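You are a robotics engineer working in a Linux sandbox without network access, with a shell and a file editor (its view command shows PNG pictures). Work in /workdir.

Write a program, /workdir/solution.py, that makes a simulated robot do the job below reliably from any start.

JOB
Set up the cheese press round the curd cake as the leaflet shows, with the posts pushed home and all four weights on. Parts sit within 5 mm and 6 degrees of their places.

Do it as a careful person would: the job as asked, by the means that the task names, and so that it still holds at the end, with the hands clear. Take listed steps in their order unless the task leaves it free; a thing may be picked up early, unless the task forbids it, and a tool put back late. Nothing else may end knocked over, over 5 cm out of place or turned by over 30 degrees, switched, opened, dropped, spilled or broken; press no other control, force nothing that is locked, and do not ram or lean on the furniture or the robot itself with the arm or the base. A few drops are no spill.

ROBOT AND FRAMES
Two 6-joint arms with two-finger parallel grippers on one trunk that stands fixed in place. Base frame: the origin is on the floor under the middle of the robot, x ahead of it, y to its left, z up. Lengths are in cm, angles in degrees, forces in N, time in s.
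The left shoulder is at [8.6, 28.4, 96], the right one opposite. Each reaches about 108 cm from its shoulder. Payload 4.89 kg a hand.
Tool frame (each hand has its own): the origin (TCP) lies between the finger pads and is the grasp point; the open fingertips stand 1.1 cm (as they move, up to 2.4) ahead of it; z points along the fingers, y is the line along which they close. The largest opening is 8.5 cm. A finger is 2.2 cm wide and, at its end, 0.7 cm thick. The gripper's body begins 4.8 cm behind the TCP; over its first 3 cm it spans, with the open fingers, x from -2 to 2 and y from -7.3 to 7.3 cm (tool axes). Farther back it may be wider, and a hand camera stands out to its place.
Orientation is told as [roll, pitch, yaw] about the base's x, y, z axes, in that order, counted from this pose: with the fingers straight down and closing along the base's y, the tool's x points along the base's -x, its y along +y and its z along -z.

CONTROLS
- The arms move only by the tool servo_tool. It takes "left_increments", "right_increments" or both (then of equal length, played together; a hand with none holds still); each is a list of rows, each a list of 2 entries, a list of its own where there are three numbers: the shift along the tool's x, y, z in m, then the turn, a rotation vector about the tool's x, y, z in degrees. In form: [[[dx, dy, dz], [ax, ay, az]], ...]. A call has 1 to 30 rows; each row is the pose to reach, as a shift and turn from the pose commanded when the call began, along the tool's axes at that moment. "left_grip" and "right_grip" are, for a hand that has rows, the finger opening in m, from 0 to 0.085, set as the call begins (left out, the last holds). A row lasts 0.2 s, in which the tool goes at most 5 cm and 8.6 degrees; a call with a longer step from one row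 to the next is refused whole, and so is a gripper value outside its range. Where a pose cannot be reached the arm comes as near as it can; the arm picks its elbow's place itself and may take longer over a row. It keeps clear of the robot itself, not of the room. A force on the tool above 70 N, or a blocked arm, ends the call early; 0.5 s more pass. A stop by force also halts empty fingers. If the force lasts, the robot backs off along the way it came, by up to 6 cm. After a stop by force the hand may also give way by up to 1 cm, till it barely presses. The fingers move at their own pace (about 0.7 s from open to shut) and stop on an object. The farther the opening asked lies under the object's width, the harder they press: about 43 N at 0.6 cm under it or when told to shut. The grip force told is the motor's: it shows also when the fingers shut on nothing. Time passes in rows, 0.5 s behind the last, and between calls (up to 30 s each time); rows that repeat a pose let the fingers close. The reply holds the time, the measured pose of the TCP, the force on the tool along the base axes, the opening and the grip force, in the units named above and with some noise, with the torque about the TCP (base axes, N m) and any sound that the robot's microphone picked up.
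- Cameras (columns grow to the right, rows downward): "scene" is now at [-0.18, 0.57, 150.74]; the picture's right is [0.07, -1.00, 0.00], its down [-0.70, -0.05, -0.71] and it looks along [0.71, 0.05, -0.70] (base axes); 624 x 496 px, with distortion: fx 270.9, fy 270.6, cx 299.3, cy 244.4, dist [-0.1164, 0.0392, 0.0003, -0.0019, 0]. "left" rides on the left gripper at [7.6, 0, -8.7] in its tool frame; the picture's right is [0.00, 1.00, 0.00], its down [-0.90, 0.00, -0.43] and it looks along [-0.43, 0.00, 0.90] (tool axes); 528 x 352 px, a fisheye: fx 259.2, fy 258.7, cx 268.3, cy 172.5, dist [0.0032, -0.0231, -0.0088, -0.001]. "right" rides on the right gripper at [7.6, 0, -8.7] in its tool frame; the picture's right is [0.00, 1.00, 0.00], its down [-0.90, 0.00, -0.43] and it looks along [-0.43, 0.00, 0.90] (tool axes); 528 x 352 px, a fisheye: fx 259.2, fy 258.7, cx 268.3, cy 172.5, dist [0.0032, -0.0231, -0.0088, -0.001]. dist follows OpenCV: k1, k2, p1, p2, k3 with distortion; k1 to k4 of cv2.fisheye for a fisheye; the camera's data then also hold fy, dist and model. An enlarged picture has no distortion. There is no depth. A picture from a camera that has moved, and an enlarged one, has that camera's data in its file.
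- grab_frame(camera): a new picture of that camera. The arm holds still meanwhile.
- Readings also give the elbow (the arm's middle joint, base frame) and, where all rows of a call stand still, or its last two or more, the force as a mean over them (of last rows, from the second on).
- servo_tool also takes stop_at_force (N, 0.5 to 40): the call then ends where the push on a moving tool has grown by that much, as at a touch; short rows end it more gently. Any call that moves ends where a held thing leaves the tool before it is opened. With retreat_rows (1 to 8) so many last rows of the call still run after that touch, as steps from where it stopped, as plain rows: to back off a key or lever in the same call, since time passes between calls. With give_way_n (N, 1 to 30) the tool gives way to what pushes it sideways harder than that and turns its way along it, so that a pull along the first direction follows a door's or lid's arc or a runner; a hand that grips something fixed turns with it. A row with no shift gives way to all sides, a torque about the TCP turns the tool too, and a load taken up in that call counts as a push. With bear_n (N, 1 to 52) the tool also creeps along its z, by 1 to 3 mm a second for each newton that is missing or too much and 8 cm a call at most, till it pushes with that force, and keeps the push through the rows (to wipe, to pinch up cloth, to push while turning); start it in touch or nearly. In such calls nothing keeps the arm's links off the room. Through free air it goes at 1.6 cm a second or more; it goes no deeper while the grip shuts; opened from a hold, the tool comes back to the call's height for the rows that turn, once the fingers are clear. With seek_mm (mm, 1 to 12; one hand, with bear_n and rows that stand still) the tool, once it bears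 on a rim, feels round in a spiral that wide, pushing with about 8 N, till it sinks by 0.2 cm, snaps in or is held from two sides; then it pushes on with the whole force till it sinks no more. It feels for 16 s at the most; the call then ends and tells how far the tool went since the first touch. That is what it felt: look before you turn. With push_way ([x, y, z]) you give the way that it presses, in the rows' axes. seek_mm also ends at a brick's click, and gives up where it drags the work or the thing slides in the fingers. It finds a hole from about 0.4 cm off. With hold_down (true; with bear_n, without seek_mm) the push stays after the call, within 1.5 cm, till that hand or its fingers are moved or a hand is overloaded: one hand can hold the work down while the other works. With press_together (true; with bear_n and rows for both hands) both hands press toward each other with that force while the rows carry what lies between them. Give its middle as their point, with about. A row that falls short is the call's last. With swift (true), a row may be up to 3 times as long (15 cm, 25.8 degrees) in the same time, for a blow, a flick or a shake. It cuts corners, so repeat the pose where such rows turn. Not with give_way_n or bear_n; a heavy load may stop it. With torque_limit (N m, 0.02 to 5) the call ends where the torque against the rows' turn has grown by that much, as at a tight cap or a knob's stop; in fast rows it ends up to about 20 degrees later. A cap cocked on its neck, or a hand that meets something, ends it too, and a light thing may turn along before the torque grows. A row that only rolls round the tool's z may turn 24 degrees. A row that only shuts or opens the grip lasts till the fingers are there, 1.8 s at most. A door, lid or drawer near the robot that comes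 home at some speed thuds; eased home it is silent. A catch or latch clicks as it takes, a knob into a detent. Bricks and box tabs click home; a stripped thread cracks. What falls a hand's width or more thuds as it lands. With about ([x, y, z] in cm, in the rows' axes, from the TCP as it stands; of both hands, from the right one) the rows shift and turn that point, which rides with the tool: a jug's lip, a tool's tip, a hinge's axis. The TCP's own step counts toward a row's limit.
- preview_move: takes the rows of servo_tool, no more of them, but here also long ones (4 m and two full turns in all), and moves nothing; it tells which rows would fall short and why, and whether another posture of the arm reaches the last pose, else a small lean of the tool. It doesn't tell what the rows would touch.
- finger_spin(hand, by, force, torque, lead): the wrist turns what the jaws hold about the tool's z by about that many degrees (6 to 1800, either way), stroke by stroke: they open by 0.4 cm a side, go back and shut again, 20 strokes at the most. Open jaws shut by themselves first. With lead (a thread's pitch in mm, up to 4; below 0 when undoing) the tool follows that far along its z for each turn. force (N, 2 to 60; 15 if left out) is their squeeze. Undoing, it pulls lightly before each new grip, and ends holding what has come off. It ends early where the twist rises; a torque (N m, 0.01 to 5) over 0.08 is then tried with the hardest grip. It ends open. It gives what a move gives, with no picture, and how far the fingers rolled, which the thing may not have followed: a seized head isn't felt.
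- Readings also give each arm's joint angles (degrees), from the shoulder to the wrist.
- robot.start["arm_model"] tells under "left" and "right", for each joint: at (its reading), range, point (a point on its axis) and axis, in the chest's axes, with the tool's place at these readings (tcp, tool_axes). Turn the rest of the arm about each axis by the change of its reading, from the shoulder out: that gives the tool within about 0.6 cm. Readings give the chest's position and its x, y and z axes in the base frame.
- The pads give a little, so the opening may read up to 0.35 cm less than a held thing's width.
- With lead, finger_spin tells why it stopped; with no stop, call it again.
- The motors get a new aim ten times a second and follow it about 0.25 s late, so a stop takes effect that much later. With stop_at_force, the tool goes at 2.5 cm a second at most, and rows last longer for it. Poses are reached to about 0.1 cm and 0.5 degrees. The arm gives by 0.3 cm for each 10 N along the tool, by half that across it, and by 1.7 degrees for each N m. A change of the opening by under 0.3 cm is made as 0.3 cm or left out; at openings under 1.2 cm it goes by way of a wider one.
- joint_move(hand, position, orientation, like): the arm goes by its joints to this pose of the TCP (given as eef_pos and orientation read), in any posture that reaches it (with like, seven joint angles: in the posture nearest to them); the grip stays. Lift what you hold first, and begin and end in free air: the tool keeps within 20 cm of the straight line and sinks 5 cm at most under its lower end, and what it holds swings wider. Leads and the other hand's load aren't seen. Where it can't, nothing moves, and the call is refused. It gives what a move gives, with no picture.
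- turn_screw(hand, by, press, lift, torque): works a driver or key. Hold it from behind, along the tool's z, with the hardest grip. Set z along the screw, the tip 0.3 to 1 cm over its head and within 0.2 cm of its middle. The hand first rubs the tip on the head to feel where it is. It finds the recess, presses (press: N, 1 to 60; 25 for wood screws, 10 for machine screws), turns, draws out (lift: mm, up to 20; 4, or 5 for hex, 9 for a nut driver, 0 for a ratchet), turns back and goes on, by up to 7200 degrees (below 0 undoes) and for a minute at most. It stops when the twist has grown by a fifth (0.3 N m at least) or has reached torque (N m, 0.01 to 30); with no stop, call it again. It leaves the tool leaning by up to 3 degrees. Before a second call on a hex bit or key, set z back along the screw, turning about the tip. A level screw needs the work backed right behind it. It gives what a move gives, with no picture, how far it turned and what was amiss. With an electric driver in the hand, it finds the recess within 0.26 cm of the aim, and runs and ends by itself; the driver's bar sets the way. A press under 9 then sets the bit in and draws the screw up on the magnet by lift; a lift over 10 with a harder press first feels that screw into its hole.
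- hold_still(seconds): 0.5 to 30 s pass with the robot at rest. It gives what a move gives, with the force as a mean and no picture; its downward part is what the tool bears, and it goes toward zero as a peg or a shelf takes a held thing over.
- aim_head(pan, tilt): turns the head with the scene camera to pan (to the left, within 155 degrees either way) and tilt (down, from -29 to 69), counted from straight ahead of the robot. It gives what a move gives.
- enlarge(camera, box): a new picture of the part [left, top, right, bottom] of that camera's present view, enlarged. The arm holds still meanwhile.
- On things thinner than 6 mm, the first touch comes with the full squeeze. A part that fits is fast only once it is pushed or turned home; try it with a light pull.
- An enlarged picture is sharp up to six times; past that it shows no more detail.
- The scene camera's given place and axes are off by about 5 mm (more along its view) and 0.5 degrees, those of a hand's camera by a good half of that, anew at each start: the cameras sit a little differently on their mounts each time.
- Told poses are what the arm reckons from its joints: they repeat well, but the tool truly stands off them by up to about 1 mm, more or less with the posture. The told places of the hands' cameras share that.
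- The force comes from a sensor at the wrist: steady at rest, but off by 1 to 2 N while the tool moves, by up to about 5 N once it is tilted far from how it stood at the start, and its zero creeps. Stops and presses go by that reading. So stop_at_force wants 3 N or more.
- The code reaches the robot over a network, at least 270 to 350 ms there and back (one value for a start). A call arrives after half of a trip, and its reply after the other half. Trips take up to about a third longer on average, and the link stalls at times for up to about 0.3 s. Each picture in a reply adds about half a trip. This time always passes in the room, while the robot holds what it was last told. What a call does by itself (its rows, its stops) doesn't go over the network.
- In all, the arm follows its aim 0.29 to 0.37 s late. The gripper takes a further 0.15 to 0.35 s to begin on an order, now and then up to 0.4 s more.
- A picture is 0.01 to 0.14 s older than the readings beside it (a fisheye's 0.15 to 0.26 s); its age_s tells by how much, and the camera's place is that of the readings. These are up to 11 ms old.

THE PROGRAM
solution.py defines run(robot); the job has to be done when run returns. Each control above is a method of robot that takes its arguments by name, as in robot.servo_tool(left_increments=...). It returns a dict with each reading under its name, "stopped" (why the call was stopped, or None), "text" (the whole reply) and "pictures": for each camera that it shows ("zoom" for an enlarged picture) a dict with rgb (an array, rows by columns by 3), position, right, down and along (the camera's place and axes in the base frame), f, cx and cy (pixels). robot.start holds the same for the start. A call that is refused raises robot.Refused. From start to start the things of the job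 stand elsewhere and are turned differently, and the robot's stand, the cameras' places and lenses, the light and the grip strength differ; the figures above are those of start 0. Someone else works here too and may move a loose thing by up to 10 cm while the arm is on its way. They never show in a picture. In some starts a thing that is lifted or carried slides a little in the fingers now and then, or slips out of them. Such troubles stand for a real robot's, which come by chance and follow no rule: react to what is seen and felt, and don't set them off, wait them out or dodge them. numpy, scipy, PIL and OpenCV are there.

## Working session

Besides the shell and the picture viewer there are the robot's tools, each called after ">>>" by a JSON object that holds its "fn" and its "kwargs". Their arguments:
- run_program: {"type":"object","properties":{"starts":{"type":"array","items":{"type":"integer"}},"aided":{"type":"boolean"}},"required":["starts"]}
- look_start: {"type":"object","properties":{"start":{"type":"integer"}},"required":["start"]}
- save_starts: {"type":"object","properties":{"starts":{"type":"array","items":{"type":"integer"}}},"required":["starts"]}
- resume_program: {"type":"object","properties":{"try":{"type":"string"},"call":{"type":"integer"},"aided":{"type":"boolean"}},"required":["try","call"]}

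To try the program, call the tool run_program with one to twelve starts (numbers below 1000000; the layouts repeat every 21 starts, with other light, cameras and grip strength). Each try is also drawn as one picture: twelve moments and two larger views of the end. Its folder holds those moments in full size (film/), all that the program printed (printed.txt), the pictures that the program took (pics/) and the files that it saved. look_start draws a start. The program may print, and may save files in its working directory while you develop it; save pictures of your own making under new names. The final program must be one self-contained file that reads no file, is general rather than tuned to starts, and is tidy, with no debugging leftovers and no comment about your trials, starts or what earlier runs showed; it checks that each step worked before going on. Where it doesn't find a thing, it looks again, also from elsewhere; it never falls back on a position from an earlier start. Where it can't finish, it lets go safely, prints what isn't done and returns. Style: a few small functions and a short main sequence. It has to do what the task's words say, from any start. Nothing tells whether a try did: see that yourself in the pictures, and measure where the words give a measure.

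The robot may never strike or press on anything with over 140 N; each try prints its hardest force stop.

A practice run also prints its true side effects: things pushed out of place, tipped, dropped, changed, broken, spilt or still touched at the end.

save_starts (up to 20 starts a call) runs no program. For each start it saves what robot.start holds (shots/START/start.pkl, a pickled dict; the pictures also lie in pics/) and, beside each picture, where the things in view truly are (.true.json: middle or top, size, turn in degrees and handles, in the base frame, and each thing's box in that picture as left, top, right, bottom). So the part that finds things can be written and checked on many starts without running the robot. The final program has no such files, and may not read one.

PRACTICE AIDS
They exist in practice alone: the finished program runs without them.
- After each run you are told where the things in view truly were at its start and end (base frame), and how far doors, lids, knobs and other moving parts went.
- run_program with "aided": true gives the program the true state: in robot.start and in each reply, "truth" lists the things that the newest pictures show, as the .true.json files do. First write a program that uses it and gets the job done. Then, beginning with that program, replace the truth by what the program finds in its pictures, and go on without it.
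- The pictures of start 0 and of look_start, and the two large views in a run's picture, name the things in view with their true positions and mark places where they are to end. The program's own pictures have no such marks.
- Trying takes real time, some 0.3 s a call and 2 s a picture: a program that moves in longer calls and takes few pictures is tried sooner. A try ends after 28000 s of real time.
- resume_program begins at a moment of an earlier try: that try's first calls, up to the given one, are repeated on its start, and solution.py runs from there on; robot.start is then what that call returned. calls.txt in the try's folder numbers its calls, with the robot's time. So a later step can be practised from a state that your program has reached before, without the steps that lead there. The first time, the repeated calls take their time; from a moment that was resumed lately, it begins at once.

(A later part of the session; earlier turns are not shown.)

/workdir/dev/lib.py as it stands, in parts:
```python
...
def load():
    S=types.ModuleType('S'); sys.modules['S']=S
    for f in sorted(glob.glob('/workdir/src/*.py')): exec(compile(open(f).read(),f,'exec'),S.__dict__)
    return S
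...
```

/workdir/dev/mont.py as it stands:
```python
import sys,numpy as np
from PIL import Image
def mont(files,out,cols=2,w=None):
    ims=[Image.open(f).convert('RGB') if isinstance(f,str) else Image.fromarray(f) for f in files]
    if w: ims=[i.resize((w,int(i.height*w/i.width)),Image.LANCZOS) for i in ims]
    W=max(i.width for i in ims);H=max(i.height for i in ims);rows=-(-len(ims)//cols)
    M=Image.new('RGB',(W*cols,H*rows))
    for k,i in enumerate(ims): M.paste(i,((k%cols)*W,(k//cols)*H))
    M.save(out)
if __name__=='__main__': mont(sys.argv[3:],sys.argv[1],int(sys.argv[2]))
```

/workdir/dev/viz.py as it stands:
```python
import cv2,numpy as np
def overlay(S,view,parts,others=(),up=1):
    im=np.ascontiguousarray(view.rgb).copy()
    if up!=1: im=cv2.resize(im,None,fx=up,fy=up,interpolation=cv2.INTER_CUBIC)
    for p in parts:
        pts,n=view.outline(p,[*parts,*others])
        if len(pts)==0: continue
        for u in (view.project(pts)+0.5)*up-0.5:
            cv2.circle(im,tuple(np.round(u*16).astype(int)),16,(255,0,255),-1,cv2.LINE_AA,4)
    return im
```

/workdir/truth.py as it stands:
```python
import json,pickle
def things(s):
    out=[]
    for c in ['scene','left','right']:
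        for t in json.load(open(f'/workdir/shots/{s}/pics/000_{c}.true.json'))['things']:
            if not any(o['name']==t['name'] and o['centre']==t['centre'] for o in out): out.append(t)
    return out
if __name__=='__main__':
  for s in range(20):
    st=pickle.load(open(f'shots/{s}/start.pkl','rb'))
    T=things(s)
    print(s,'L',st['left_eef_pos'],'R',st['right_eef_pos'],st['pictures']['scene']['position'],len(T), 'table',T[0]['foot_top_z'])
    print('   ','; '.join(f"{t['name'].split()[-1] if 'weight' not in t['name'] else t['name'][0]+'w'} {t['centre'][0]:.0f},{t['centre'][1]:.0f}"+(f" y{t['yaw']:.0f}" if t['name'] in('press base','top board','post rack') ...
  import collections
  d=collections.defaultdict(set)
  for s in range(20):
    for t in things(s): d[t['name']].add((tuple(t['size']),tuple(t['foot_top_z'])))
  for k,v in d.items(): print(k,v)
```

```bash
cd /workdir && cat src/7_*.py src/8_*.py
```

```text
# ---------------------------------------------------------------- keeping track of the table

THINGS = ["leaflet", "base", "rack", *["post"] * 4, "board", "pan", "block", "small weight", "small weight",
          "mould", "large weight", "large weight", "follower", "curd", "saucer"]
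REACHES = (2.0, 1.5, 1.0, 0.6, 0.4, 0.3, 0.2, 0.15, 0.12)
FIXED = (0, 0, 0, 0)


def surroundings(parts, margin):
    """The corners of a box round these parts."""
    points = np.vstack([part.skin() for part in parts])
    return list(itertools.product(*zip(points.min(0) - margin, points.max(0) + margin)))


class Bench:
    """What is where: the `loose` things, of which one may be `held`, and the parts `seated` on the base."""

    def __init__(self, rig):
        self.rig, self.table, self.loose, self.seated = rig, 74.0, [], []
        self.held, self.count = None, 0

    @property
    def parts(self):
        return self.loose + self.seated

    def all(self, kind):
        return [part for part in self.parts if part.kind == kind]

    def one(self, kind):
        if not self.all(kind):
            raise Trouble(f"the {kind} was not found")
        return self.all(kind)[0]

    @property
    def middle(self):
        return self.one("base").at if self.all("base") else np.array([*WORK_AREA.mean(0), self.table])

    @property
    def room(self):
        ends = [part.middle[0] + part.shape.extent for part in self.parts if part.kind != "leaflet"]
        return Room(self.table, max(ends + [90]) + 3.5, self.parts)

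    def missing(self):
        return [kind for k, kind in enumerate(THINGS) if len(self.all(kind)) < THINGS[:k + 1].count(kind)]

    def free_spots(self, part):
        """Poses on the table, between the other things, that have room for the part; the nearest first."""
        others = [other for other in self.parts if other is not part]
        points = np.vstack([other.skin()[:, :2] for other in self.parts if other.kind != "leaflet"])
        hull, spots = cv2.convexHull(points.astype(np.float32)), grid(WORK_AREA, 4, self.table)
        for spot in spots[np.argsort(np.linalg.norm(spots - part.at, axis=1))]:
            for yaw in (45, -45, 90, 0) if part.shape.plate else (0,):
                T = pose(spot, turn("z", heading(part.T) + yaw))
                skin = apply(T, part.shape.skin())
                if (cv2.pointPolygonTest(hull, spot[:2], True) > 0.7 * part.shape.extent
                        and all(other.distance(skin).min() > 2 for other in others)):
                    yield T

    def overview(self):
        """The table in three enlarged pictures of the head's camera."""
        boxes = (itertools.product([60, 112], [y - 24, y + 24], [self.table, self.table + 10]) for y in (45, 0, -45))
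        return [self.rig.look("scene", list(box)) for box in boxes]

    def side_views(self):
        """The table as the hands see it from where they are."""
        return [self.rig.look(arm.name, grid(WORK_AREA, 12, self.table)) for arm in self.rig.arms]

    def tour(self, arm):
        """Pictures of the arm's half of the table, from high above."""
        side, views = np.sign(arm.home[1]), []
        for x, y, R in ((70, 14, FINGERS_DOWN), (84, 40, attitude(-25 * side, 28)), (84, 8, attitude(-45 * side, 28))):
            T = pose([x, y * side, self.table + 34 + 8 * bool(self.seated)], R)
            if abs(arm.roll(T) - arm.roll()) > 90:
                arm.move(arm.parked(arm.roll()))
                arm.roll_to(arm.roll(T))
            arm.move(T)
            box = itertools.product([62, 108], T[1, 3] + [-25, 25], [self.table])
            views.append(self.rig.look(arm.name, list(box)))
        arm.move(arm.parked(arm.roll()))
        arm.watch(self.middle)
        return views

    def racked_post(self, views):
        """A further post that the views show in the rack, or None."""
        posts = [Part("post", rack.T @ pose([*hole, 0.8])) for rack in self.all("rack") for hole in rack.shape.holes]
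        posts = [post for post in posts if not overlaps(post, self.all("post"))]
        post = max(posts, key=lambda post: evidence(post, views, self.parts + posts), default=None)
        return post if post and evidence(post, views, self.parts + posts) > 0.6 else None

    def find_missing(self, views, ways, heights=(0,), loose=0, least=0.0):
        """Adds the missing things for which the views give at least this much evidence."""
        for kind in self.missing():
            part = self.racked_post(views) if kind == "post" else None
            if not part and (kind != "post" or lying in ways):
                slanted = kind in ("curd", "leaflet")
                part = find(kind, views, self.table, self.parts, ways, heights, max(loose, 5 * slanted))
                part = part if part and (kind == "leaflet" or evidence(part, views, self.parts) > least) else None
            self.loose += [part] if part else []

    def align(self, parts, views):
        """Roughly turns the head's camera on its mount, so that these parts, as it saw them, suit the hands' views."""
        head, hands = views[0], [view for view in views if view.mount is not views[0].mount]
        shifts = [snap(view, part.kind, [part.T], parts, 5)[1][:3, 3] - part.at
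                  for view, part in itertools.product(hands, parts) if len(view.outline(part, parts)[0]) > 50]
        middle, shift = np.mean([part.at for part in parts], axis=0), np.median(shifts or [0 * UP], axis=0)
        head.mount[:3] += np.cross(*unit(apply(np.linalg.inv(head.T), [middle, middle + shift])))
        for part in self.loose:
            part.T = shifted(part.T, shift)

    def calibrate(self, views):
        """Finds the table's height and how the cameras sit on their mounts. Returns whether all views agree."""
        firm = [part for part in self.loose if part.kind not in ("leaflet", "post", "curd", "saucer")]
        if len(firm) < 3:
            return False
        self.align(firm, views)
        mounts = list(self.rig.mounts.values())
        fit({part: (0, 2, 2, 0.3) for part in firm}, views, self.parts, REACHES, mounts)
        self.table = np.median([part.at[2] for part in firm])
        for part in firm:
            part.T[2, 3] = self.table
        fit({part: (0, 1, 0.3, 0) for part in firm}, views, self.parts, REACHES[-2:], mounts)
        self.loose = [part for part in firm if evidence(part, views, self.parts) > 0.82]
        return len(self.loose) > len(firm) / 2

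    def survey(self):
        """Looks at the table with all cameras and finds the things on it."""
        for arm in self.rig.arms:
            arm.travel([pose([*arm.T[:2, 3], arm.home[2]], FINGERS_DOWN), pose(arm.home, FINGERS_DOWN)])
            arm.grip(8.5)
        for pan, tilt in ((0, 42), (2, 39), (-2, 45)):
            self.rig.aim_head(pan, tilt)
            views = self.overview()
            self.find_missing(views, [standing])
            views += [view for arm in self.rig.arms for view in self.tour(arm)] + self.side_views()
            if len(self.loose) < 6:
                self.find_missing(views, [standing])
            if self.calibrate(views):
                self.find_missing(views, [standing], least=0.7)
                self.count = len(self.parts)
                return
        raise Trouble("the cameras do not agree on where the parts are")

    def take_stock(self, wanted=(), expected=()):
        """Finds anew whatever is no longer where it was; a missing part may have fallen into an expected pose.

        Where something stays lost, or a wanted kind is lacking, empty hands look at the table from above.
        """
        views, bases = self.overview() + self.side_views(), self.all("base")
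        self.loose = [part for part in self.loose
                      if part.kind == "leaflet" or part is self.held or not refuted(part, views, self.parts)]
        self.find_missing(views, [standing, lying], least=0.75)
        lacking = set(wanted) - {part.kind for part in self.loose}
        if (lacking or len(self.parts) < self.count) and not self.held:
            views += [view for arm in self.rig.arms for view in self.tour(arm)]
            self.find_missing(views, [standing, lying], least=0.75)
            for part in expected:
                if (part.kind in self.missing() and evidence(part, views, self.parts) > 0.7
                        and colour_share(part, views, self.table, self.loose) > 0.3):
                    self.loose.append(part)
            self.find_missing(views, [standing, lying], heights=(0, 1.5, 3.2, 4.5), loose=8)
            self.count = len(self.parts)
        for old, new in zip(bases, self.all("base")):
            if abs(wrap(heading(new.T) - heading(old.T))) > 90:
                new.T = new.T @ pose([0, 0, 0], turn("z", 180))
            for part in self.seated:
                part.T = new.T @ np.linalg.inv(old.T) @ part.T

    def close_look(self, arm, part):
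        """Refines where a loose part stands, with the arm's camera."""
        view = self.rig.look(arm.name, surroundings([part], 3))
        slant = 3 if part.kind == "curd" or abs(wrap(lean(part.T), 90)) > 2 else 0.5 * (part.kind == "post")
        fit({part: (slant, 2, 0.5, 0.03)}, [view], self.parts)
        if refuted(part, [view], self.parts):
            self.loose.remove(part)
            raise Trouble(f"the {part.kind} is not where it was seen")

    def measure(self, part, guides, pivot):
        """Measures a part and its guides against the base with all three cameras. Returns the evidence.

        A lean shows badly, so a new one, about the y of the pivot pose, is taken only if nothing else fits.
        """
        base, start = self.one("base"), part.T
        views = [self.rig.look(camera, surroundings([part, base, *guides], 1)) for camera in self.rig.mounts]
        for view in views:
            view.mount = view.mount.copy()
        freedoms = {part: (3 if part.kind == "pan" else 0.5, 3, 0.5, 0.5),
                    **{guide: (0.3, 0.3, 0.1, 0.1) for guide in guides}, base: FIXED}
        fit(freedoms, views, self.parts, REACHES[3:], [view.mount for view in views], play=0.18)
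        if refuted(base, views, self.parts):
            raise Trouble("the base is not where it was seen")
        share, best = evidence(part, views, self.parts, 0.1), part.T
        for pitch in (0, 5, -5, 10, -10, 16, -16) if share < 0.78 else ():
            part.T = pivot @ pose([0, 0, 0], turn("y", pitch)) @ np.linalg.inv(pivot) @ start
            fit({part: (6, 6, 0.7, 0.7)}, views, self.parts, REACHES[1:])
            if evidence(part, views, self.parts, 0.1) > share + 0.08:
                share, best = evidence(part, views, self.parts, 0.1), part.T
        part.T = best
        return share


# ---------------------------------------------------------------- the job

# The leaflet's order: the part, the part that bears it and how far above that one's foot it sits, the part
# that guides it, and how far above its seat it first meets the press.
STEPS = [("pan", "base", 3.2, "base", 0.9), ("curd", "pan", 0.7, "pan", 1.3), ("mould", "pan", 0.35, "pan", 5.4),
         ("follower", "curd", 5.0, "mould", 2.2), ("block", "follower", 1.2, "follower", 2.4),
         *[("post", "base", 1.1, "base", 2.1)] * 4, ("board", "block", 5.0, "post", 5.3),
         ("large weight", "board", 1.6, "board", 10.6), ("large weight", "board", 4.33, "board", 7.9),
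         ("small weight", "board", 7.06, "board", 5.2), ("small weight", "board", 9.15, "board", 3.1)]
RACK = ("post", "rack", 0.8, "rack", 3.7)
LIFT = 7.0
TRIES = 6


class Seat:
    """The place of one step's part, by the newest measurements of the press."""

    def __init__(self, bench, kind, bearer, height, guide, depth):
        self.bench, self.kind, self.height, self.depth = bench, kind, height, depth
        self.bearer, self.guide, self.rise = bearer, guide, max(depth + 2, LIFT)

    @property
    def guides(self):
        return [part for part in self.bench.all(self.guide) if part.kind != "post" or part in self.bench.seated]

    @property
    def T(self):
        bearer = self.bench.one(self.bearer)
        middle = np.mean([part.point(z=part.shape.height) for part in self.guides], axis=0)
        if self.kind == "post":
            posts = [post for post in self.bench.all("post") if post in self.bench.seated or self.bearer == "rack"]
            holes = [bearer.point(*hole) for hole in bearer.shape.holes]
            middle = max(holes, key=lambda hole: hole[0] - 100 * any(np.linalg.norm(hole - p.at) < 2 for p in posts))
        return pose([*middle[:2], bearer.at[2] + self.height], self.bench.one("base").T[:3, :3])

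    def holds(self, part):
        return np.linalg.norm((part.at - self.T[:3, 3]) * [1, 1, 0.8]) < 0.4 and lean(part.T) < 5


class Spot:
    """A place on the table where a part may wait."""

    def __init__(self, T):
        self.T, self.guides, self.depth, self.rise = T, [], 1.5, LIFT


class Job:
    def __init__(self, robot):
        self.rig = Rig(robot)
        self.bench = Bench(self.rig)
        self.grasp = None

    def go(self, arm, goal):
        way = self.bench.room.route(arm, arm.T, goal, hand_balls(arm.gap))
        if not way:
            raise Trouble(f"the {arm.name} arm finds no free way")
        arm.travel(way)

    def choose(self, seat):
        """The part, arm, grasp and place of the next move: to the seat, else to a place from where that works."""
        bench, arms = self.bench, self.rig.arms
        parts = [part for part in bench.loose if part.kind == seat.kind]
        parts.sort(key=lambda part: (np.linalg.norm(part.at - seat.T[:3, 3]) > 3, not part.lies, part.at[0]))
        if not parts:
            raise Trouble(f"the {seat.kind} was not found")
        for relay, part in itertools.product((False, True), parts):
            for place in self.waiting_places(part) if relay else [seat]:
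                waiting = Part(part.kind, place.T)
                for _ in part.ends_either_way():
                    plan = plan_taking(bench.room, arms, part, place.T, seat.rise)
                    if plan and (not relay or plan_taking(bench.room.without(part), arms, waiting, seat.T, seat.rise)):
                        return part, *plan, place
        raise Trouble(f"no way was found to bring the {seat.kind}")

    def waiting_places(self, part):
        """Where the part may be put down for a while; a post stands only in the rack."""
        if part.kind == "post":
            return [Seat(self.bench, *RACK)]
        return map(Spot, itertools.islice(self.bench.free_spots(part), 40))

    def approach(self, arm, part, grasp, rise):
        """Brings the open hand over the part, for this grasp (the tool's pose in the part's frame)."""
        arm.roll_to(arm.roll(part.T @ grasp))
        arm.grip(opening(part.kind))
        self.go(arm, shifted(part.T @ grasp, rise * UP))
        self.bench.close_look(arm, part)
        arm.settle(shifted(part.T @ grasp, rise * UP))

    def take(self, arm, part, grasp, rise):
        """From above the part, picks it up."""
        arm.lower(rise, 6, 0.4)
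        if separation(arm.T, part.T @ grasp)[0] > 0.5:
            raise Trouble(f"the hand met something on its way down to the {part.kind}")
        self.bench.close_look(arm, part)
        arm.settle(part.T @ grasp)
        self.bench.held, self.grasp, width = part, np.linalg.inv(part.T) @ arm.T, GRIPS[part.kind][0]
        if part.kind == "curd":
            arm.grip_softly(width)
            part.squash = pose([0, 0, 0], np.eye(3) - (1 - arm.gap / width) * np.outer(grasp[:3, 1], grasp[:3, 1]))
        else:
            arm.grip(max(width - 0.7, 0))
        if not arm.holds or not -0.3 - width / 6 < arm.gap - width < 0.4:
            arm.grip(opening(part.kind))
            raise Trouble(f"the fingers did not close on the {part.kind}")
        arm.rise(rise)

    def carried(self, arm):
        """The held part, where it is if it still sits in the hand as it was taken."""
        part = self.bench.held
        if not arm.holds:
            raise Trouble(f"the {part.kind} has left the hand")
        part.T = arm.T @ np.linalg.inv(self.grasp)
        return part

    def line_up(self, arm, place, offset):
        """Measures how the part sits in the hand and brings it just over its place. Returns that grasp."""
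        part = self.carried(arm)
        if self.bench.measure(part, place.guides, arm.T) < 0.6:
            raise Trouble(f"the {part.kind} is not seen in the hand")
        grasp = np.linalg.inv(part.T) @ arm.T
        arm.settle(shifted(place.T @ offset, (place.depth + 0.8) * UP) @ grasp, np.linalg.inv(grasp)[:3, 3])
        return grasp

    def put(self, arm, place):
        """Sets the held part down in its place and lets go. Where it is stopped short, it tries a little aside."""
        part = self.carried(arm)
        plan = plan_setting(self.bench.room, arm, part, self.grasp, place.T, place.rise)
        if not plan:
            raise Trouble(f"the {part.kind} cannot be set down as it is held")
        spin, way = plan
        arm.travel(way, 3.0)
        self.line_up(arm, place, spin)
        for aside in [np.zeros(3), *circle(0.25, 0, 6)[[0, 3, 1, 4, 2, 5]]]:
            grasp, top = self.line_up(arm, place, shifted(spin, aside)), arm.T[2, 3]
            arm.lower(place.depth + 0.95, 4, 0.15)
            part.T = arm.T @ np.linalg.inv(grasp)
            if part.at[2] - place.T[2, 3] < min(place.depth / 2, 1.0):
                break
            arm.rise(top - arm.T[2, 3])
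        else:
            raise Trouble(f"the {part.kind} does not go down into its place")
        arm.grip(opening(part.kind, 1.0))
        part.T[2, 3], part.squash, self.bench.held = place.T[2, 3], np.eye(4), None
        arm.rise(place.rise)

    def push_home(self, arm, post):
        """Presses on the post's top with the shut fingertips till it snaps in."""
        snaps, R = self.rig.snaps, arm.T[:3, :3]
        tip = [-1.1, 0, fingertip(0) - 0.4 * (abs(R[2, 2]) < 0.35)]
        arm.grip(0)
        for force in (24, 36):
            arm.settle(pose(post.point(z=post.shape.height + 0.6) - R @ tip, R))
            arm.lower(0.6 + force / 13, force, 0.12)
            arm.rise(4)
            if self.rig.snaps > snaps:
                return
        raise Trouble("the post did not snap home")

    def move_part(self, seat):
        """One move of a part toward the seat. Returns whether the step is done."""
        part, arm, grasp, place = self.choose(seat)
        self.approach(arm, part, grasp, seat.rise)
        if not seat.holds(part):
            self.take(arm, part, grasp, seat.rise)
            self.put(arm, place)
            if place is not seat:
                return False
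        if self.bench.measure(part, seat.guides, shifted(arm.T, -seat.rise * UP)) < 0.6 or not seat.holds(part):
            raise Trouble(f"the {part.kind} does not sit in its place")
        if part.kind == "post":
            self.push_home(arm, part)
        self.bench.loose.remove(part)
        self.bench.seated.append(part)
        return True

    def set_aside(self, arm):
        """Puts the held part down where there is room."""
        part = self.carried(arm)
        self.bench.take_stock()
        for place in self.waiting_places(part):
            if plan_setting(self.bench.room, arm, part, self.grasp, place.T, place.rise):
                return self.put(arm, place)
        raise Trouble(f"no place was found for the {part.kind}")

    def clear_hands(self):
        """Empties the hands and takes them home, where their cameras watch the press."""
        for arm in self.rig.arms:
            if self.bench.held and arm.holds:
                self.set_aside(arm)
            if np.linalg.norm(arm.T[:3, 3] - arm.home) > 1:
                self.go(arm, arm.parked(arm.roll()))
            arm.grip(8.5)
            arm.watch(self.bench.middle)

    def back_off(self):
        """Raises a hand that is among the things, and forgets where a part was that it has lost."""
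        for arm in self.rig.arms:
            if arm.T[2, 3] < self.bench.table + 28:
                arm.lower(-LIFT, 15, 0.5)
        if self.bench.held and not any(arm.holds for arm in self.rig.arms):
            self.bench.loose.remove(self.bench.held)
            self.bench.held = None

    def do(self, seat):
        """Does one step. Each try begins with empty hands and a fresh look at the table."""
        for _ in range(TRIES):
            try:
                self.clear_hands()
                expected = [Part(seat.kind, seat.T)] if self.bench.all("base") else []
                self.bench.take_stock(["base", seat.kind], expected)
                if self.move_part(seat):
                    return
            except Trouble as trouble:
                print(f"Trouble with the {seat.kind}: {trouble}.")
                self.back_off()
        raise Trouble(f"the {seat.kind} could not be put in its place")

    def let_go(self):
        """Frees the hands; a part that finds no place is lowered till it rests."""
        try:
            self.clear_hands()
        except Trouble:
            for arm in self.rig.arms:
                if self.bench.held and arm.holds:
                    arm.lower(self.carried(arm).skin()[:, 2].min() - self.bench.table, 4, 0.3)
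                    arm.grip(opening(self.bench.held.kind))
                    arm.lower(-2 * LIFT, 15, 0.5)
            self.clear_hands()

    def undone(self):
        """The parts that were not put on, and those that no longer show in their places."""
        bench = self.bench
        views = bench.overview() + bench.side_views()
        showing = [part for part in bench.seated if part.kind not in ("curd", "follower")]
        return ([part.kind for part in showing if refuted(part, views, bench.parts)]
                + [step[0] for step in STEPS[len(bench.seated):]])


def run(robot):
    job = Job(robot)
    try:
        try:
            job.bench.survey()
            for step in STEPS:
                job.do(Seat(job.bench, *step))
        finally:
            job.let_go()
    except Trouble as trouble:
        print(f"Stopped: {trouble}.")
    undone = job.undone()
    print(f"Not done: {', '.join(undone)}." if undone else "The cheese press is set up.")
```

```bash
cd /workdir && cat dev/harness.py dev/build.sh dev/resume.py dev/e7.py dev/sum.sh dev/lg.sh; ls dev runs | head -120
```

```text
# ---- development harness
import pickle as _pk, time as _tm, traceback as _tb
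_JOB=[None]; _LOG=open('log.txt','w'); _VIEWS=[]; _RIG=[None]; _N=[0]; _PICS=[0]
np.set_printoptions(precision=2,suppress=True,linewidth=200)
def log(*a):
    r=_RIG[0]; print(f"[{_N[0]} {r.reading['time_s'] if r else 0}]",*a,file=_LOG,flush=True)
_call=Rig.call
def _call2(self,control,**kw):
    _RIG[0]=self; _N[0]+=1
    r=_call(self,control,**kw)
    if control in('enlarge','grab_frame'): _PICS[0]+=1
    if control=='servo_tool':
        h='left' if 'left_increments' in kw else 'right'
        extra={k:v for k,v in kw.items() if 'increments' not in k}
        known=('time_s','left_e','right_e','left_o','right_o','left_f','right_f','left_t','right_t','left_g','right_g','left_j','right_j','chest','head','left joints','right joints','left_mean','right_mean')
        more=[l for l in r['text'].split('\n') if not l.startswith(known)]
        log('   .',h[0],len(kw[h+'_increments']),r[h+'_eef_pos'],r[h+'_orientation'],'F',r.get(h+'_mean force',r[h+'_ft_force']),'gap',r[h+'_finger_gap'],r[h+'_gripper_force'],extra or '',more or '')
    return r
Rig.call=_call2
_look=Rig.look
def _look2(self,camera,points):
    v=_look(self,camera,points)
    import sys; f=sys._getframe(1); tag='<'.join([n for n in (g.f_code.co_name for g,_ in _tb.walk_stack(f)) if n not in ('g','<listcomp>')][:2])
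    v.index=len(_VIEWS); job=globals().get('_JOB',[None])[0]
    _VIEWS.append(dict(n=_N[0],pic=_PICS[0],tag=tag,camera=camera,data={k:x for k,x in v.data.items() if k!='rgb'},mount=v.mount.copy(),balls=v.robot_balls,
        tools={a.name:(a.T,a.gap) for a in self.arms},truth=self.reading.get('truth'),parts=[(p.kind,p.T.copy()) for p in job.parts] if job else None))
    log('   look',v.index,camera,tag,round(v.data['f']))
    return v
Rig.look=_look2
_run=run
def run(robot):
    t=_tm.process_time()
    try: _run(robot)
    except Exception: log(_tb.format_exc()); print(_tb.format_exc()[-600:])
    finally: log('END cpu',_tm.process_time()-t); _pk.dump(_VIEWS,open('views.pkl','wb'))
_NM={'press base':'base','whey pan':'pan','curd cake':'curd','cheese mould':'mould','pusher block':'block','top board':'board','press post':'post','post rack':'rack','curd saucer':'saucer'}
_TRUE={}
def report(job,parts,views,ref=None):
    T=job.rig.reading.get('truth') or []; T=T.get('things',[]) if isinstance(T,dict) else T
    def err(p):
        c=[p.point(z=(4.1 if p.kind=='base' else p.shape.height)/2)-t['centre'] for t in T if _NM.get(t['name'],t['name'])==p.kind]
        return min(c,key=np.linalg.norm) if c else None
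    out=[]
    for p in parts:
        e=err(p)
        if ref and e is not None and err(ref) is not None: e=e-err(ref)
        out.append(f"{p.kind}{p.at if len(parts)>1 else ''} ev{evidence(p,views,job.parts)*100:.0f}"+(f" err{e}" if e is not None else ''))
    return '; '.join(out)

def _wrap(cls,name,before=None,after=None):
    f=getattr(cls,name)
    def g(self,*a,**k):
        s=before(self,*a,**k) if before else None; r=None
        try:
            r=f(self,*a,**k); return r
        finally:
            if after: after(self,s,r,*a,**k)
    g.__name__=name; setattr(cls,name,g)
_LAST=[[]]
_fit=fit
def fit(fr,views,*a,**k): _LAST[0]=views; return _fit(fr,views,*a,**k)
_wrap(Bench,'__init__',after=lambda b,s,r,*a:_JOB.__setitem__(0,b))
_wrap(Trouble,'__init__',before=lambda t,m:log('TROUBLE',m))
_wrap(Job,'approach',before=lambda j,arm,p,g,r:log('STEP',p.kind,p.at,arm.name,round(180-lean(g)),'LYING' if p.lies else ''))
_wrap(Job,'put',before=lambda j,arm,pl:log('PUT',type(pl).__name__,pl.T[:3,3]))
_wrap(Job,'move_part',after=lambda j,s,r,seat:r and log('SEATED',seat.kind,j.bench.seated[-1].at-(seat.T[:3,3] if seat.kind!='post' else j.bench.seated[-1].at),round(lean(j.bench.seated[-1].T),1)))
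_wrap(Bench,'close_look',before=lambda b,arm,p:p.at.copy(),after=lambda b,s,r,arm,p:log('close_look',p.kind,p.at-s,report(b,[p],_LAST[0])))
_wrap(Bench,'measure',before=lambda b,p,g,pv:p.T.copy(),after=lambda b,s,r,p,g,pv:r is not None and log('press',p.kind,p.at-s[:3,3],'lean',p.T[:2,2]*57.3,round(r,2),[(round(a,2).item(),n) for a,n in [support(v,p,b.parts) for v in _LAST[0]] if n],report(b,[p],_LAST[0],b.one('base')),'off',(p.at-b.one('base').at)[:2]))
_wrap(Bench,'find_missing',before=lambda b,*a,**k:(list(b.loose),b.missing(),_tm.process_time()),after=lambda b,s,r,views,*a,**k:s[1] and log('sought',k,[(p.kind,p.middle.round(1).tolist(),round(lean(p.T)),round(evidence(p,views,b.parts),2).item()) for p in b.loose if p not in s[0]],'MISSING',b.missing(),round(_tm.process_time()-s[2])))
_wrap(Bench,'survey',after=lambda b,s,r:log('table',b.table,[np.r_[np.degrees(m[:3]),m[3:]] for m in b.rig.mounts.values()]))
_wrap(Arm,'squeeze',after=lambda a,s,r:log('squeeze',a.gap,round(r,2)))
#!/bin/bash
# build.sh [extra files]: sources + extras + harness -> solution.py
cd /workdir; cat src/*.py "$@" dev/harness.py > solution.py; python3 -m py_compile solution.py
_ST={'arm_model': {'left': {'at': [-9.26, 5.56, 0.0, 104.37, 109.84, 90.08, -9.23], 'range': [[-170.0, 170.0], [-95.0, 112.0], [0.0, 0.0], [2.0, 164.0], [-66.0, 273.0], [-170.0, 170.0], [-175.0, 175.0]], 'point': [[6.0, 42.0, 0.0], [8.22, 28.38, 0.0], [8.22, 28.38, 0.0], [10.18, 41.97, 42.3], [46.55, 47.9, 28.94], [48.6, 35.36, 28.94], [58.45, 36.98, 18.92]], 'axis': [[0.0, 0.0, -1.0], [-0.1608, 0.987, 0.0], [0.0, 0.0, 0.0], [-0.1608, 0.987, 0.0], [0.1608, -0.987, 0.0], [0.987, 0.1608, -0.0017], [0.0019, -0.0011, 1.0]], 'slides': [False, False, False, False, False, False, False], 'tcp': [58.42, 37.0, 4.72], 'tool_axes': [[-1.0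, -0.0004, 0.0019], [-0.0004, 1.0, 0.0011], [-0.0019, 0.0011, -1.0]]}, 'right': {'at': [8.21, 20.56, 0.0, 83.74, 104.27, 89.97, 8.3], 'range': [[-170.0, 170.0], [-95.0, 112.0], [0.0, 0.0], [2.0, 164.0], [-66.0, 273.0], [-170.0, 170.0], [-175.0, 175.0]], 'point': [[6.0, -42.0, 0.0], [4.03, -28.34, 0.0], [4.03, -28.34, 0.0], [20.68, -39.17, 39.79], [58.27, -33.75, 30.11], [56.46, -21.18, 30.11], [66.35, -19.75, 20.1]], 'axis': [[0.0, 0.0, 1.0], [-0.1428, 0.9897, 0.0], [0.0, 0.0, 0.0], [-0.1428, 0.9897, 0.0], [0.1428, -0.9897, 0.0], [-0.9897, -0.1428, 0.0005], [-0.0006, 0.0004, -1.0]], 'slides': [False, False, False, False, False, False, False], 'tcp': [66.34, -19.74, 5.9], 'tool_axes': [[-1.0, 0.0015, 0.0006], [0.0015, 1.0, 0.0004], [-0.0006, 0.0004, -1.0]]}}, 'pictures': {'scene': {'position': [0.62, -0.23, 152.58], 'right': [-0.0252, -0.9997, 0.0], 'down': [-0.5375, 0.0136, -0.8431], 'along': [0.8429, -0.0213, -0.5377], 'f': 305.8, 'cx': 299.3, 'cy': 244.4, 'fy': 305.5, 'dist': [-0.1164, 0.0392, 0.0003, -0.0019, 0.0], 'model': 'radial', 'age_s': 0.025}, 'right': {'position': [58.8, -19.65, 110.53], 'right': [0.001, 1.0, -0.0003], 'down': [0.9027, -0.0009, 0.4303], 'along': [0.4303, -0.0008, -0.9027], 'f': 259.2, 'cx': 268.3, 'cy': 172.5, 'fy': 258.7, 'dist': [0.0032, -0.0231, -0.0088, -0.001], 'model': 'fisheye', 'age_s': 0.18}, 'left': {'position': [50.73, 37.09, 109.43], 'right': [-0.0009, 1.0, 0.0004], 'down': [0.9033, 0.0006, 0.4289], 'along': [0.4289, 0.0007, -0.9033], 'f': 259.2, 'cx': 268.3, 'cy': 172.5, 'fy': 258.7, 'dist': [0.0032, -0.0231, -0.0088, -0.001], 'model': 'fisheye', 'age_s': 0.222}}}
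def resumed(robot):
    for c,p in _ST['pictures'].items(): p['rgb']=np.zeros((496,624,3) if c=='scene' else (352,528,3),np.uint8)
    class R:
        start={**_ST,**{k:v for k,v in robot.start.items() if k!='pictures'}}
        def __getattr__(self,n): return getattr(robot,n)
    return Rig(R())
def run(robot):
    rig=resumed(robot); arm=min(rig.arms,key=lambda a:a.T[2,3]); h=arm.name; T0=arm.T
    def curd(): return np.array([t['centre'] for t in rig.call('grab_frame',camera=h)['truth'] if t['name']=='curd cake'][0])
    def ask(g,n=3):
        r=rig.call('servo_tool',**{h+'_increments':[[[0,0,0],[0,0,0]]]*n,h+'_grip':g/100})
        return f"{r[h+'_finger_gap']}{'!' if r['stopped'] else ''}"
    res={}; c0=curd()
    for k in range(8):
        ask(6.6); arm.settle(shifted(T0,(curd()-c0)*[1,1,0]))
        for d in (.255,.27,.285):
            ask(6.6); ask(5.7+.04*k); out=[]
            for _ in range(6):
                if arm.gap<5.0: break
                b=arm.gap; s=ask(b-d)
                if '!' in s or b-arm.gap<.15: out.append(f"[{b}>{s}]")
            res.setdefault(d,[]).append(''.join(out)+f'{arm.gap}:{arm.squeeze():.1f}')
    for d,v in res.items(): print(d,*v)
    ask(7)
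#!/bin/bash
# sum.sh RUN : troubles and curd squeezes of each start
for d in /workdir/runs/$(printf %03d $1)_start*; do echo "== $(basename $d) $(grep squeeze $d/log.txt | tail -1 | cut -d']' -f2) $(grep END $d/log.txt | cut -c1-30) puts $(grep -c PUT $d/log.txt) press $(grep -c '] press' $d/log.txt)"; grep -E "TROUBLE|least|heights|Error|LYING" $d/log.txt | sed -E 's/np.float64//g; s/did not get to its goal: stopped in row//; s/; the comm.*//' | cut -c1-${2:-150}; done
#!/bin/bash
# lg.sh RUN START from to : compact log between two call numbers
awk -v a=$3 -v b=$4 '{n=substr($1,2)+0} n>=a&&n<=b' /workdir/runs/$(printf %03d $1)_start$2/log.txt | grep -v '   look' | sed -E "s/the force on the tool changed.*/force/; s/; the commanded pose.*//; s/np.float64//; s/\((left|right) hand\)//; s/(0\.0[0-9]{3})[0-9]+/\1/; s/ +/ /g; s/'(left|right)_grip'/g/; s/stop_at_force/saf/" | cut -c1-${5:-170}
dev:
armchk.py
build.sh
cal.pkl
chk.py
col.py
colours.pkl
crop.py
curdtab.py
dettest.py
dims.py
dims2.py
dims3.py
e1.py
e2.py
e3.py
e4.py
e5.py
e6.py
e7.py
first.py
grips.py
harness.py
lg.sh
lib.py
mont.py
mtest.py
mtest2.py
ortho.py
plantest.py
resume.py
show.py
stest.py
sum.sh
t1.py
t2.py
t3.py
t4.py
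t5.py
t6.py
t7.py
viz.py
x0.py
x1.py
x2.py
x3.py
x4.py
x5.py
x6.py
x7.py

runs:
002_start1
003_start1
004_start1
005_start1
006_start0
006_start14
006_start15
006_start17
006_start6
006_start8
007_start1
008_start1
009_start1
010_start1
011_start1
012_start1
013_start1
013_start2
013_start3
013_start4
013_start6
013_start7
014_start2
015_start2
015_start3
015_start5
015_start6
016_start0
016_start10
016_start14
016_start15
016_start17
016_start19
016_start4
016_start7
017_start10
018_start10
019_start10
020_start0
021_start0
022_start0
023_start0
024_start19
025_start0
026_start0
027_start0
027_start10
028_start1
028_start11
028_start17
028_start4
028_start8
028_start9
029_start11
030_start11
031_start11
032_start19
033_start0
034_start12
034_start13
034_start16
034_start18
034_start23
034_start40
035_start12
035_start18
035_start24
035_start26
```

View /workdir/start0/pics/000_scene.png

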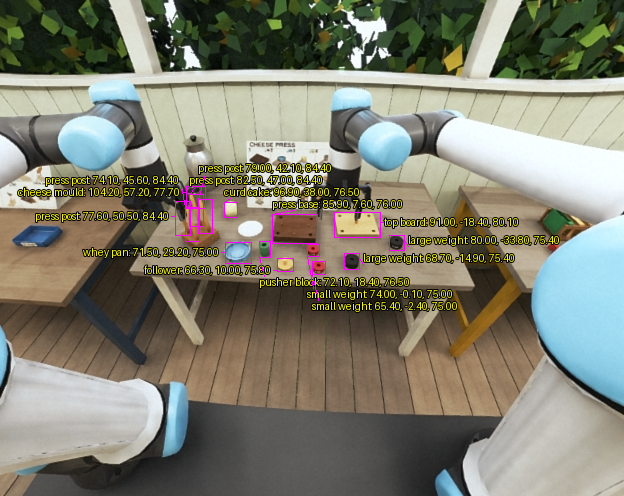

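```bash
cd /workdir && ls runs/035_start12 runs/035_start12/film pics | head -80; python3 -c "
import json
d=json.load(open('shots/0/pics/'+sorted(__import__('os').listdir('shots/0/pics'))[-1]))
print(str(d)[:3000])"; ls shots/0/pics
```

```text
pics:
a.png
b.png
c.png
m.png
m0.png
m1.png

runs/035_start12:
calls.txt
film
film.png
log.txt
pics
printed.txt
solution.py
views.pkl

runs/035_start12/film:
00_0s.png
01_66s.png
02_89s.png
03_167s.png
04_240s.png
05_305s.png
06_428s.png
07_539s.png
08_740s.png
09_1021s.png
10_1136s.png
11_1318s.png
{'time_s': 0.0, 'things': [{'name': 'press base', 'centre': [85.9, 7.6, 76.0], 'size': [17.6, 14.4, 4.1], 'yaw': -91.0, 'tilt': 0, 'foot_top_z': [74.0, 78.1], 'box': [272, 214, 317, 243]}, {'name': 'whey pan', 'centre': [71.5, 29.2, 75.0], 'size': [10.0, 10.0, 2.0], 'yaw': 86.0, 'tilt': 0, 'foot_top_z': [74.0, 76.0], 'box': [225, 242, 251, 263]}, {'name': 'curd cake', 'centre': [96.9, 38.0, 76.5], 'size': [5.6, 5.6, 5.0], 'yaw': -106.0, 'tilt': 0, 'foot_top_z': [74.0, 79.0], 'box': [224, 202, 237, 217]}, {'name': 'cheese mould', 'centre': [104.2, 57.2, 77.7], 'size': [6.7, 6.7, 7.5], 'yaw': 101.0, 'tilt': 0, 'foot_top_z': [74.0, 81.5], 'box': [186, 186, 205, 208]}, {'name': 'follower', 'centre': [66.3, 10.0, 75.8], 'size': [5.9, 5.9, 3.6], 'yaw': 15.0, 'tilt': 0, 'foot_top_z': [74.0, 77.6], 'box': [277, 258, 293, 271]}, {'name': 'pusher block', 'centre': [72.1, 18.4, 76.5], 'size': [4.0, 4.0, 5.0], 'yaw': 69.0, 'tilt': 0, 'foot_top_z': [74.0, 79.0], 'box': [259, 241, 270, 257]}, {'name': 'top board', 'centre': [91.0, -18.4, 80.1], 'size': [17.6, 14.4, 12.2], 'yaw': -86.0, 'tilt': 0, 'foot_top_z': [74.0, 86.2], 'box': [334, 212, 380, 237]}, {'name': 'large weight', 'centre': [68.7, -14.9, 75.4], 'size': [5.6, 5.6, 2.8], 'yaw': -170.0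, 'tilt': 0, 'foot_top_z': [74.0, 76.7], 'box': [344, 253, 359, 269]}, {'name': 'large weight', 'centre': [80.0, -33.8, 75.4], 'size': [5.6, 5.6, 2.8], 'yaw': 74.0, 'tilt': 0, 'foot_top_z': [74.0, 76.7], 'box': [389, 235, 404, 250]}, {'name': 'small weight', 'centre': [74.0, -0.1, 75.0], 'size': [4.6, 4.6, 2.1], 'yaw': -96.0, 'tilt': 0, 'foot_top_z': [74.0, 76.1], 'box': [307, 244, 319, 256]}, {'name': 'small weight', 'centre': [65.4, -2.4, 75.0], 'size': [4.6, 4.6, 2.1], 'yaw': 80.0, 'tilt': 0, 'foot_top_z': [74.0, 76.1], 'box': [312, 261, 325, 274]}, {'name': 'press post', 'centre': [77.6, 50.5, 84.4], 'size': [1.4, 1.4, 19.2], 'yaw': -125.0, 'tilt': 0, 'foot_top_z': [74.8, 94.0], 'box': [175, 201, 190, 235]}, {'name': 'press post', 'centre': [82.5, 47.0, 84.4], 'size': [1.4, 1.4, 19.2], 'yaw': -125.0, 'tilt': 0, 'foot_top_z': [74.8, 94.0], 'box': [189, 194, 203, 226]}, {'name': 'press post', 'centre': [74.1, 45.6, 84.4], 'size': [1.4, 1.4, 19.2], 'yaw': -125.0, 'tilt': 0, 'foot_top_z': [74.8, 94.0], 'box': [185, 207, 199, 241]}, {'name': 'press post', 'centre': [79.0, 42.1, 84.4], 'size': [1.4, 1.4, 19.2], 'yaw': -125.0, 'tilt': 0, 'foot_top_z': [74.8, 94.0], 'box': [198, 199, 212, 233]}]}
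000_left.json
000_left.png
000_left.true.json
000_right.json
000_right.png
000_right.true.json
000_scene.json
000_scene.png
000_scene.true.json
```

```bash
cd /workdir && ls runs/035_start12/pics | head -30; ls runs | head -3; ls runs/002_start1/pics 2>/dev/null | head -20; cat dev/show.py dev/crop.py; sed -n 1,60p dev/lib.py
```

```text
000_left.json
000_left.png
000_right.json
000_right.png
000_scene.json
000_scene.png
010_scene.json
010_scene.png
011_zoom.json
011_zoom.png
012_zoom.json
012_zoom.png
013_zoom.json
013_zoom.png
016_zoom.json
016_zoom.png
021_zoom.json
021_zoom.png
024_zoom.json
024_zoom.png
034_zoom.json
034_zoom.png
039_zoom.json
039_zoom.png
042_zoom.json
042_zoom.png
049_zoom.json
049_zoom.png
050_zoom.json
050_zoom.png
002_start1
003_start1
004_start1
000_left.json
000_left.png
000_right.json
000_right.png
000_scene.json
000_scene.png
from lib import *
# show.py run start idx... : views with the program's belief drawn in
S=load(); vs=load_views(S,int(sys.argv[1]),sys.argv[2]); ims=[]
for i in map(int,sys.argv[3:]):
    v=vs[i]; ps=[S.Part(k,T) for k,T in (v.rec.get('after') or v.rec['parts'] or [])]
    im=overlay(S,v,ps); cv2.putText(im,f"{i} {v.rec['camera']} {v.rec['tag'][:30]}",(5,18),0,.55,(255,255,0),2); ims.append(im)
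mont(ims,'pics/m.png',min(3,len(ims)),480)
from lib import *
# crop.py run start kind idx... : crops round the part of that kind nearest to the base axis, plain above and with outline below
S=load(); vs=load_views(S,int(sys.argv[1]),sys.argv[2]); kind=sys.argv[3]; A=[];B=[]
for i in map(int,sys.argv[4:]):
    v=vs[i]; ps=[S.Part(k,T) for k,T in v.rec['parts']]
    tools=[t[0][:3,3] for t in v.rec['tools'].values()]
    p=min((p for p in ps if p.kind==kind),key=lambda p:min(np.linalg.norm(p.middle-t) for t in tools))
    c=v.project(p.middle); h=v.pixels_per_cm(p.middle)*(max(p.shape.extent,p.shape.height/2)*1.5+.5); up=170/h
    for L,im in ((A,cv2.resize(v.rgb,None,fx=up,fy=up,interpolation=cv2.INTER_CUBIC)),(B,overlay(S,v,[p],ps,up))):
        im=cv2.copyMakeBorder(im,200,200,200,200,0); x,y=(c*up+200).astype(int); L.append(im[max(y-170,0):y+170,max(x-170,0):x+170])
mont(A+B,'pics/m.png',len(A))
import pickle,sys,numpy as np,types,glob,cv2
sys.path.insert(0,'/workdir'); sys.path.insert(0,'/workdir/dev')
from truth import things
from viz import overlay
from mont import mont
np.set_printoptions(precision=2,suppress=True,linewidth=170)
def load():
    S=types.ModuleType('S'); sys.modules['S']=S
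    for f in sorted(glob.glob('/workdir/src/*.py')): exec(compile(open(f).read(),f,'exec'),S.__dict__)
    return S
NM={'press base':'base','whey pan':'pan','curd cake':'curd','cheese mould':'mould','pusher block':'block','top board':'board','press post':'post','post rack':'rack','curd saucer':'saucer'}
def start(s): return pickle.load(open(f'/workdir/shots/{s}/start.pkl','rb'))
def true_parts(S,T):
    ps=[S.Part(NM.get(t['name'],t['name']),S.pose([*t['centre'][:2],t['centre'][2]-t['size'][2]/2 if t['tilt'] else t['foot_top_z'][0]],S.turn('z',t['yaw']))) for t in T]
    posts=[p for p in ps if p.kind=='post']
    if len(posts)==4 and not any(p.kind=='rack' for p in ps):
        ps.append(S.Part('rack',S.pose([*np.mean([p.at[:2] for p in posts],0),74],posts[0].T[:3,:3])))
    return ps
from PIL import Image
def load_views(S,run,st='*'):
    d=glob.glob(f'/workdir/runs/{run:03d}_start{st}')[0]
    files=sorted([f for f in glob.glob(d+'/pics/*.png') if not f.split('/')[-1].startswith('000_')],key=lambda f:int(f.split('/')[-1].split('_')[0]))
    out=[]
    for r in pickle.load(open(d+'/views.pkl','rb')):
        v=S.View({**r['data'],'rgb':np.array(Image.open(files[r['pic']-1]).convert('RGB'))},r['mount'],r['balls']); v.rec=r; v.start=int(d.split('start')[-1]); out.append(v)
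    return out
SURVEYS=[(int(d[5:8]),int(d.split('start')[1])) for d in sorted(glob.glob('runs/015_*')+glob.glob('runs/016_start1[459]')+glob.glob('runs/016_start7')+glob.glob('runs/02[78]_*')+glob.glob('runs/034_*'))]
def survey_views(S,run,st,final=True):
    d=f'/workdir/runs/{run:03d}_start{st}'
    files=sorted([f for f in glob.glob(d+'/pics/*.png') if not f.split('/')[-1].startswith('000_')],key=lambda f:int(f.split('/')[-1].split('_')[0]))
    R=pickle.load(open(d+'/views.pkl','rb')); out=[]
    mounts={c:(next(r['mount'] for r in R[11:] if r['camera']==c) if final else np.zeros(6)) for c in ('left','right','scene')}
    for r in R[:11]:
        v=S.View({**r['data'],'rgb':np.array(Image.open(files[r['pic']-1]).convert('RGB'))},mounts[r['camera']],r['balls']); v.rec=r; out.append(v)
    return out,mounts
```

```bash
cd /workdir && python3 - <<'E'
import sys; sys.path.insert(0,'dev')
import cv2
ims=[cv2.imread(f'runs/035_start12/pics/{n}_zoom.png') for n in ('011','012','013')]
print([i.shape for i in ims])
import numpy as np
h=min(i.shape[0] for i in ims)
cv2.imwrite('pics/m.png',np.hstack([cv2.resize(i,(int(i.shape[1]*h/i.shape[0]),h)) for i in ims]))
E
```

```text
[(497, 624, 3), (497, 624, 3), (497, 624, 3)]
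```

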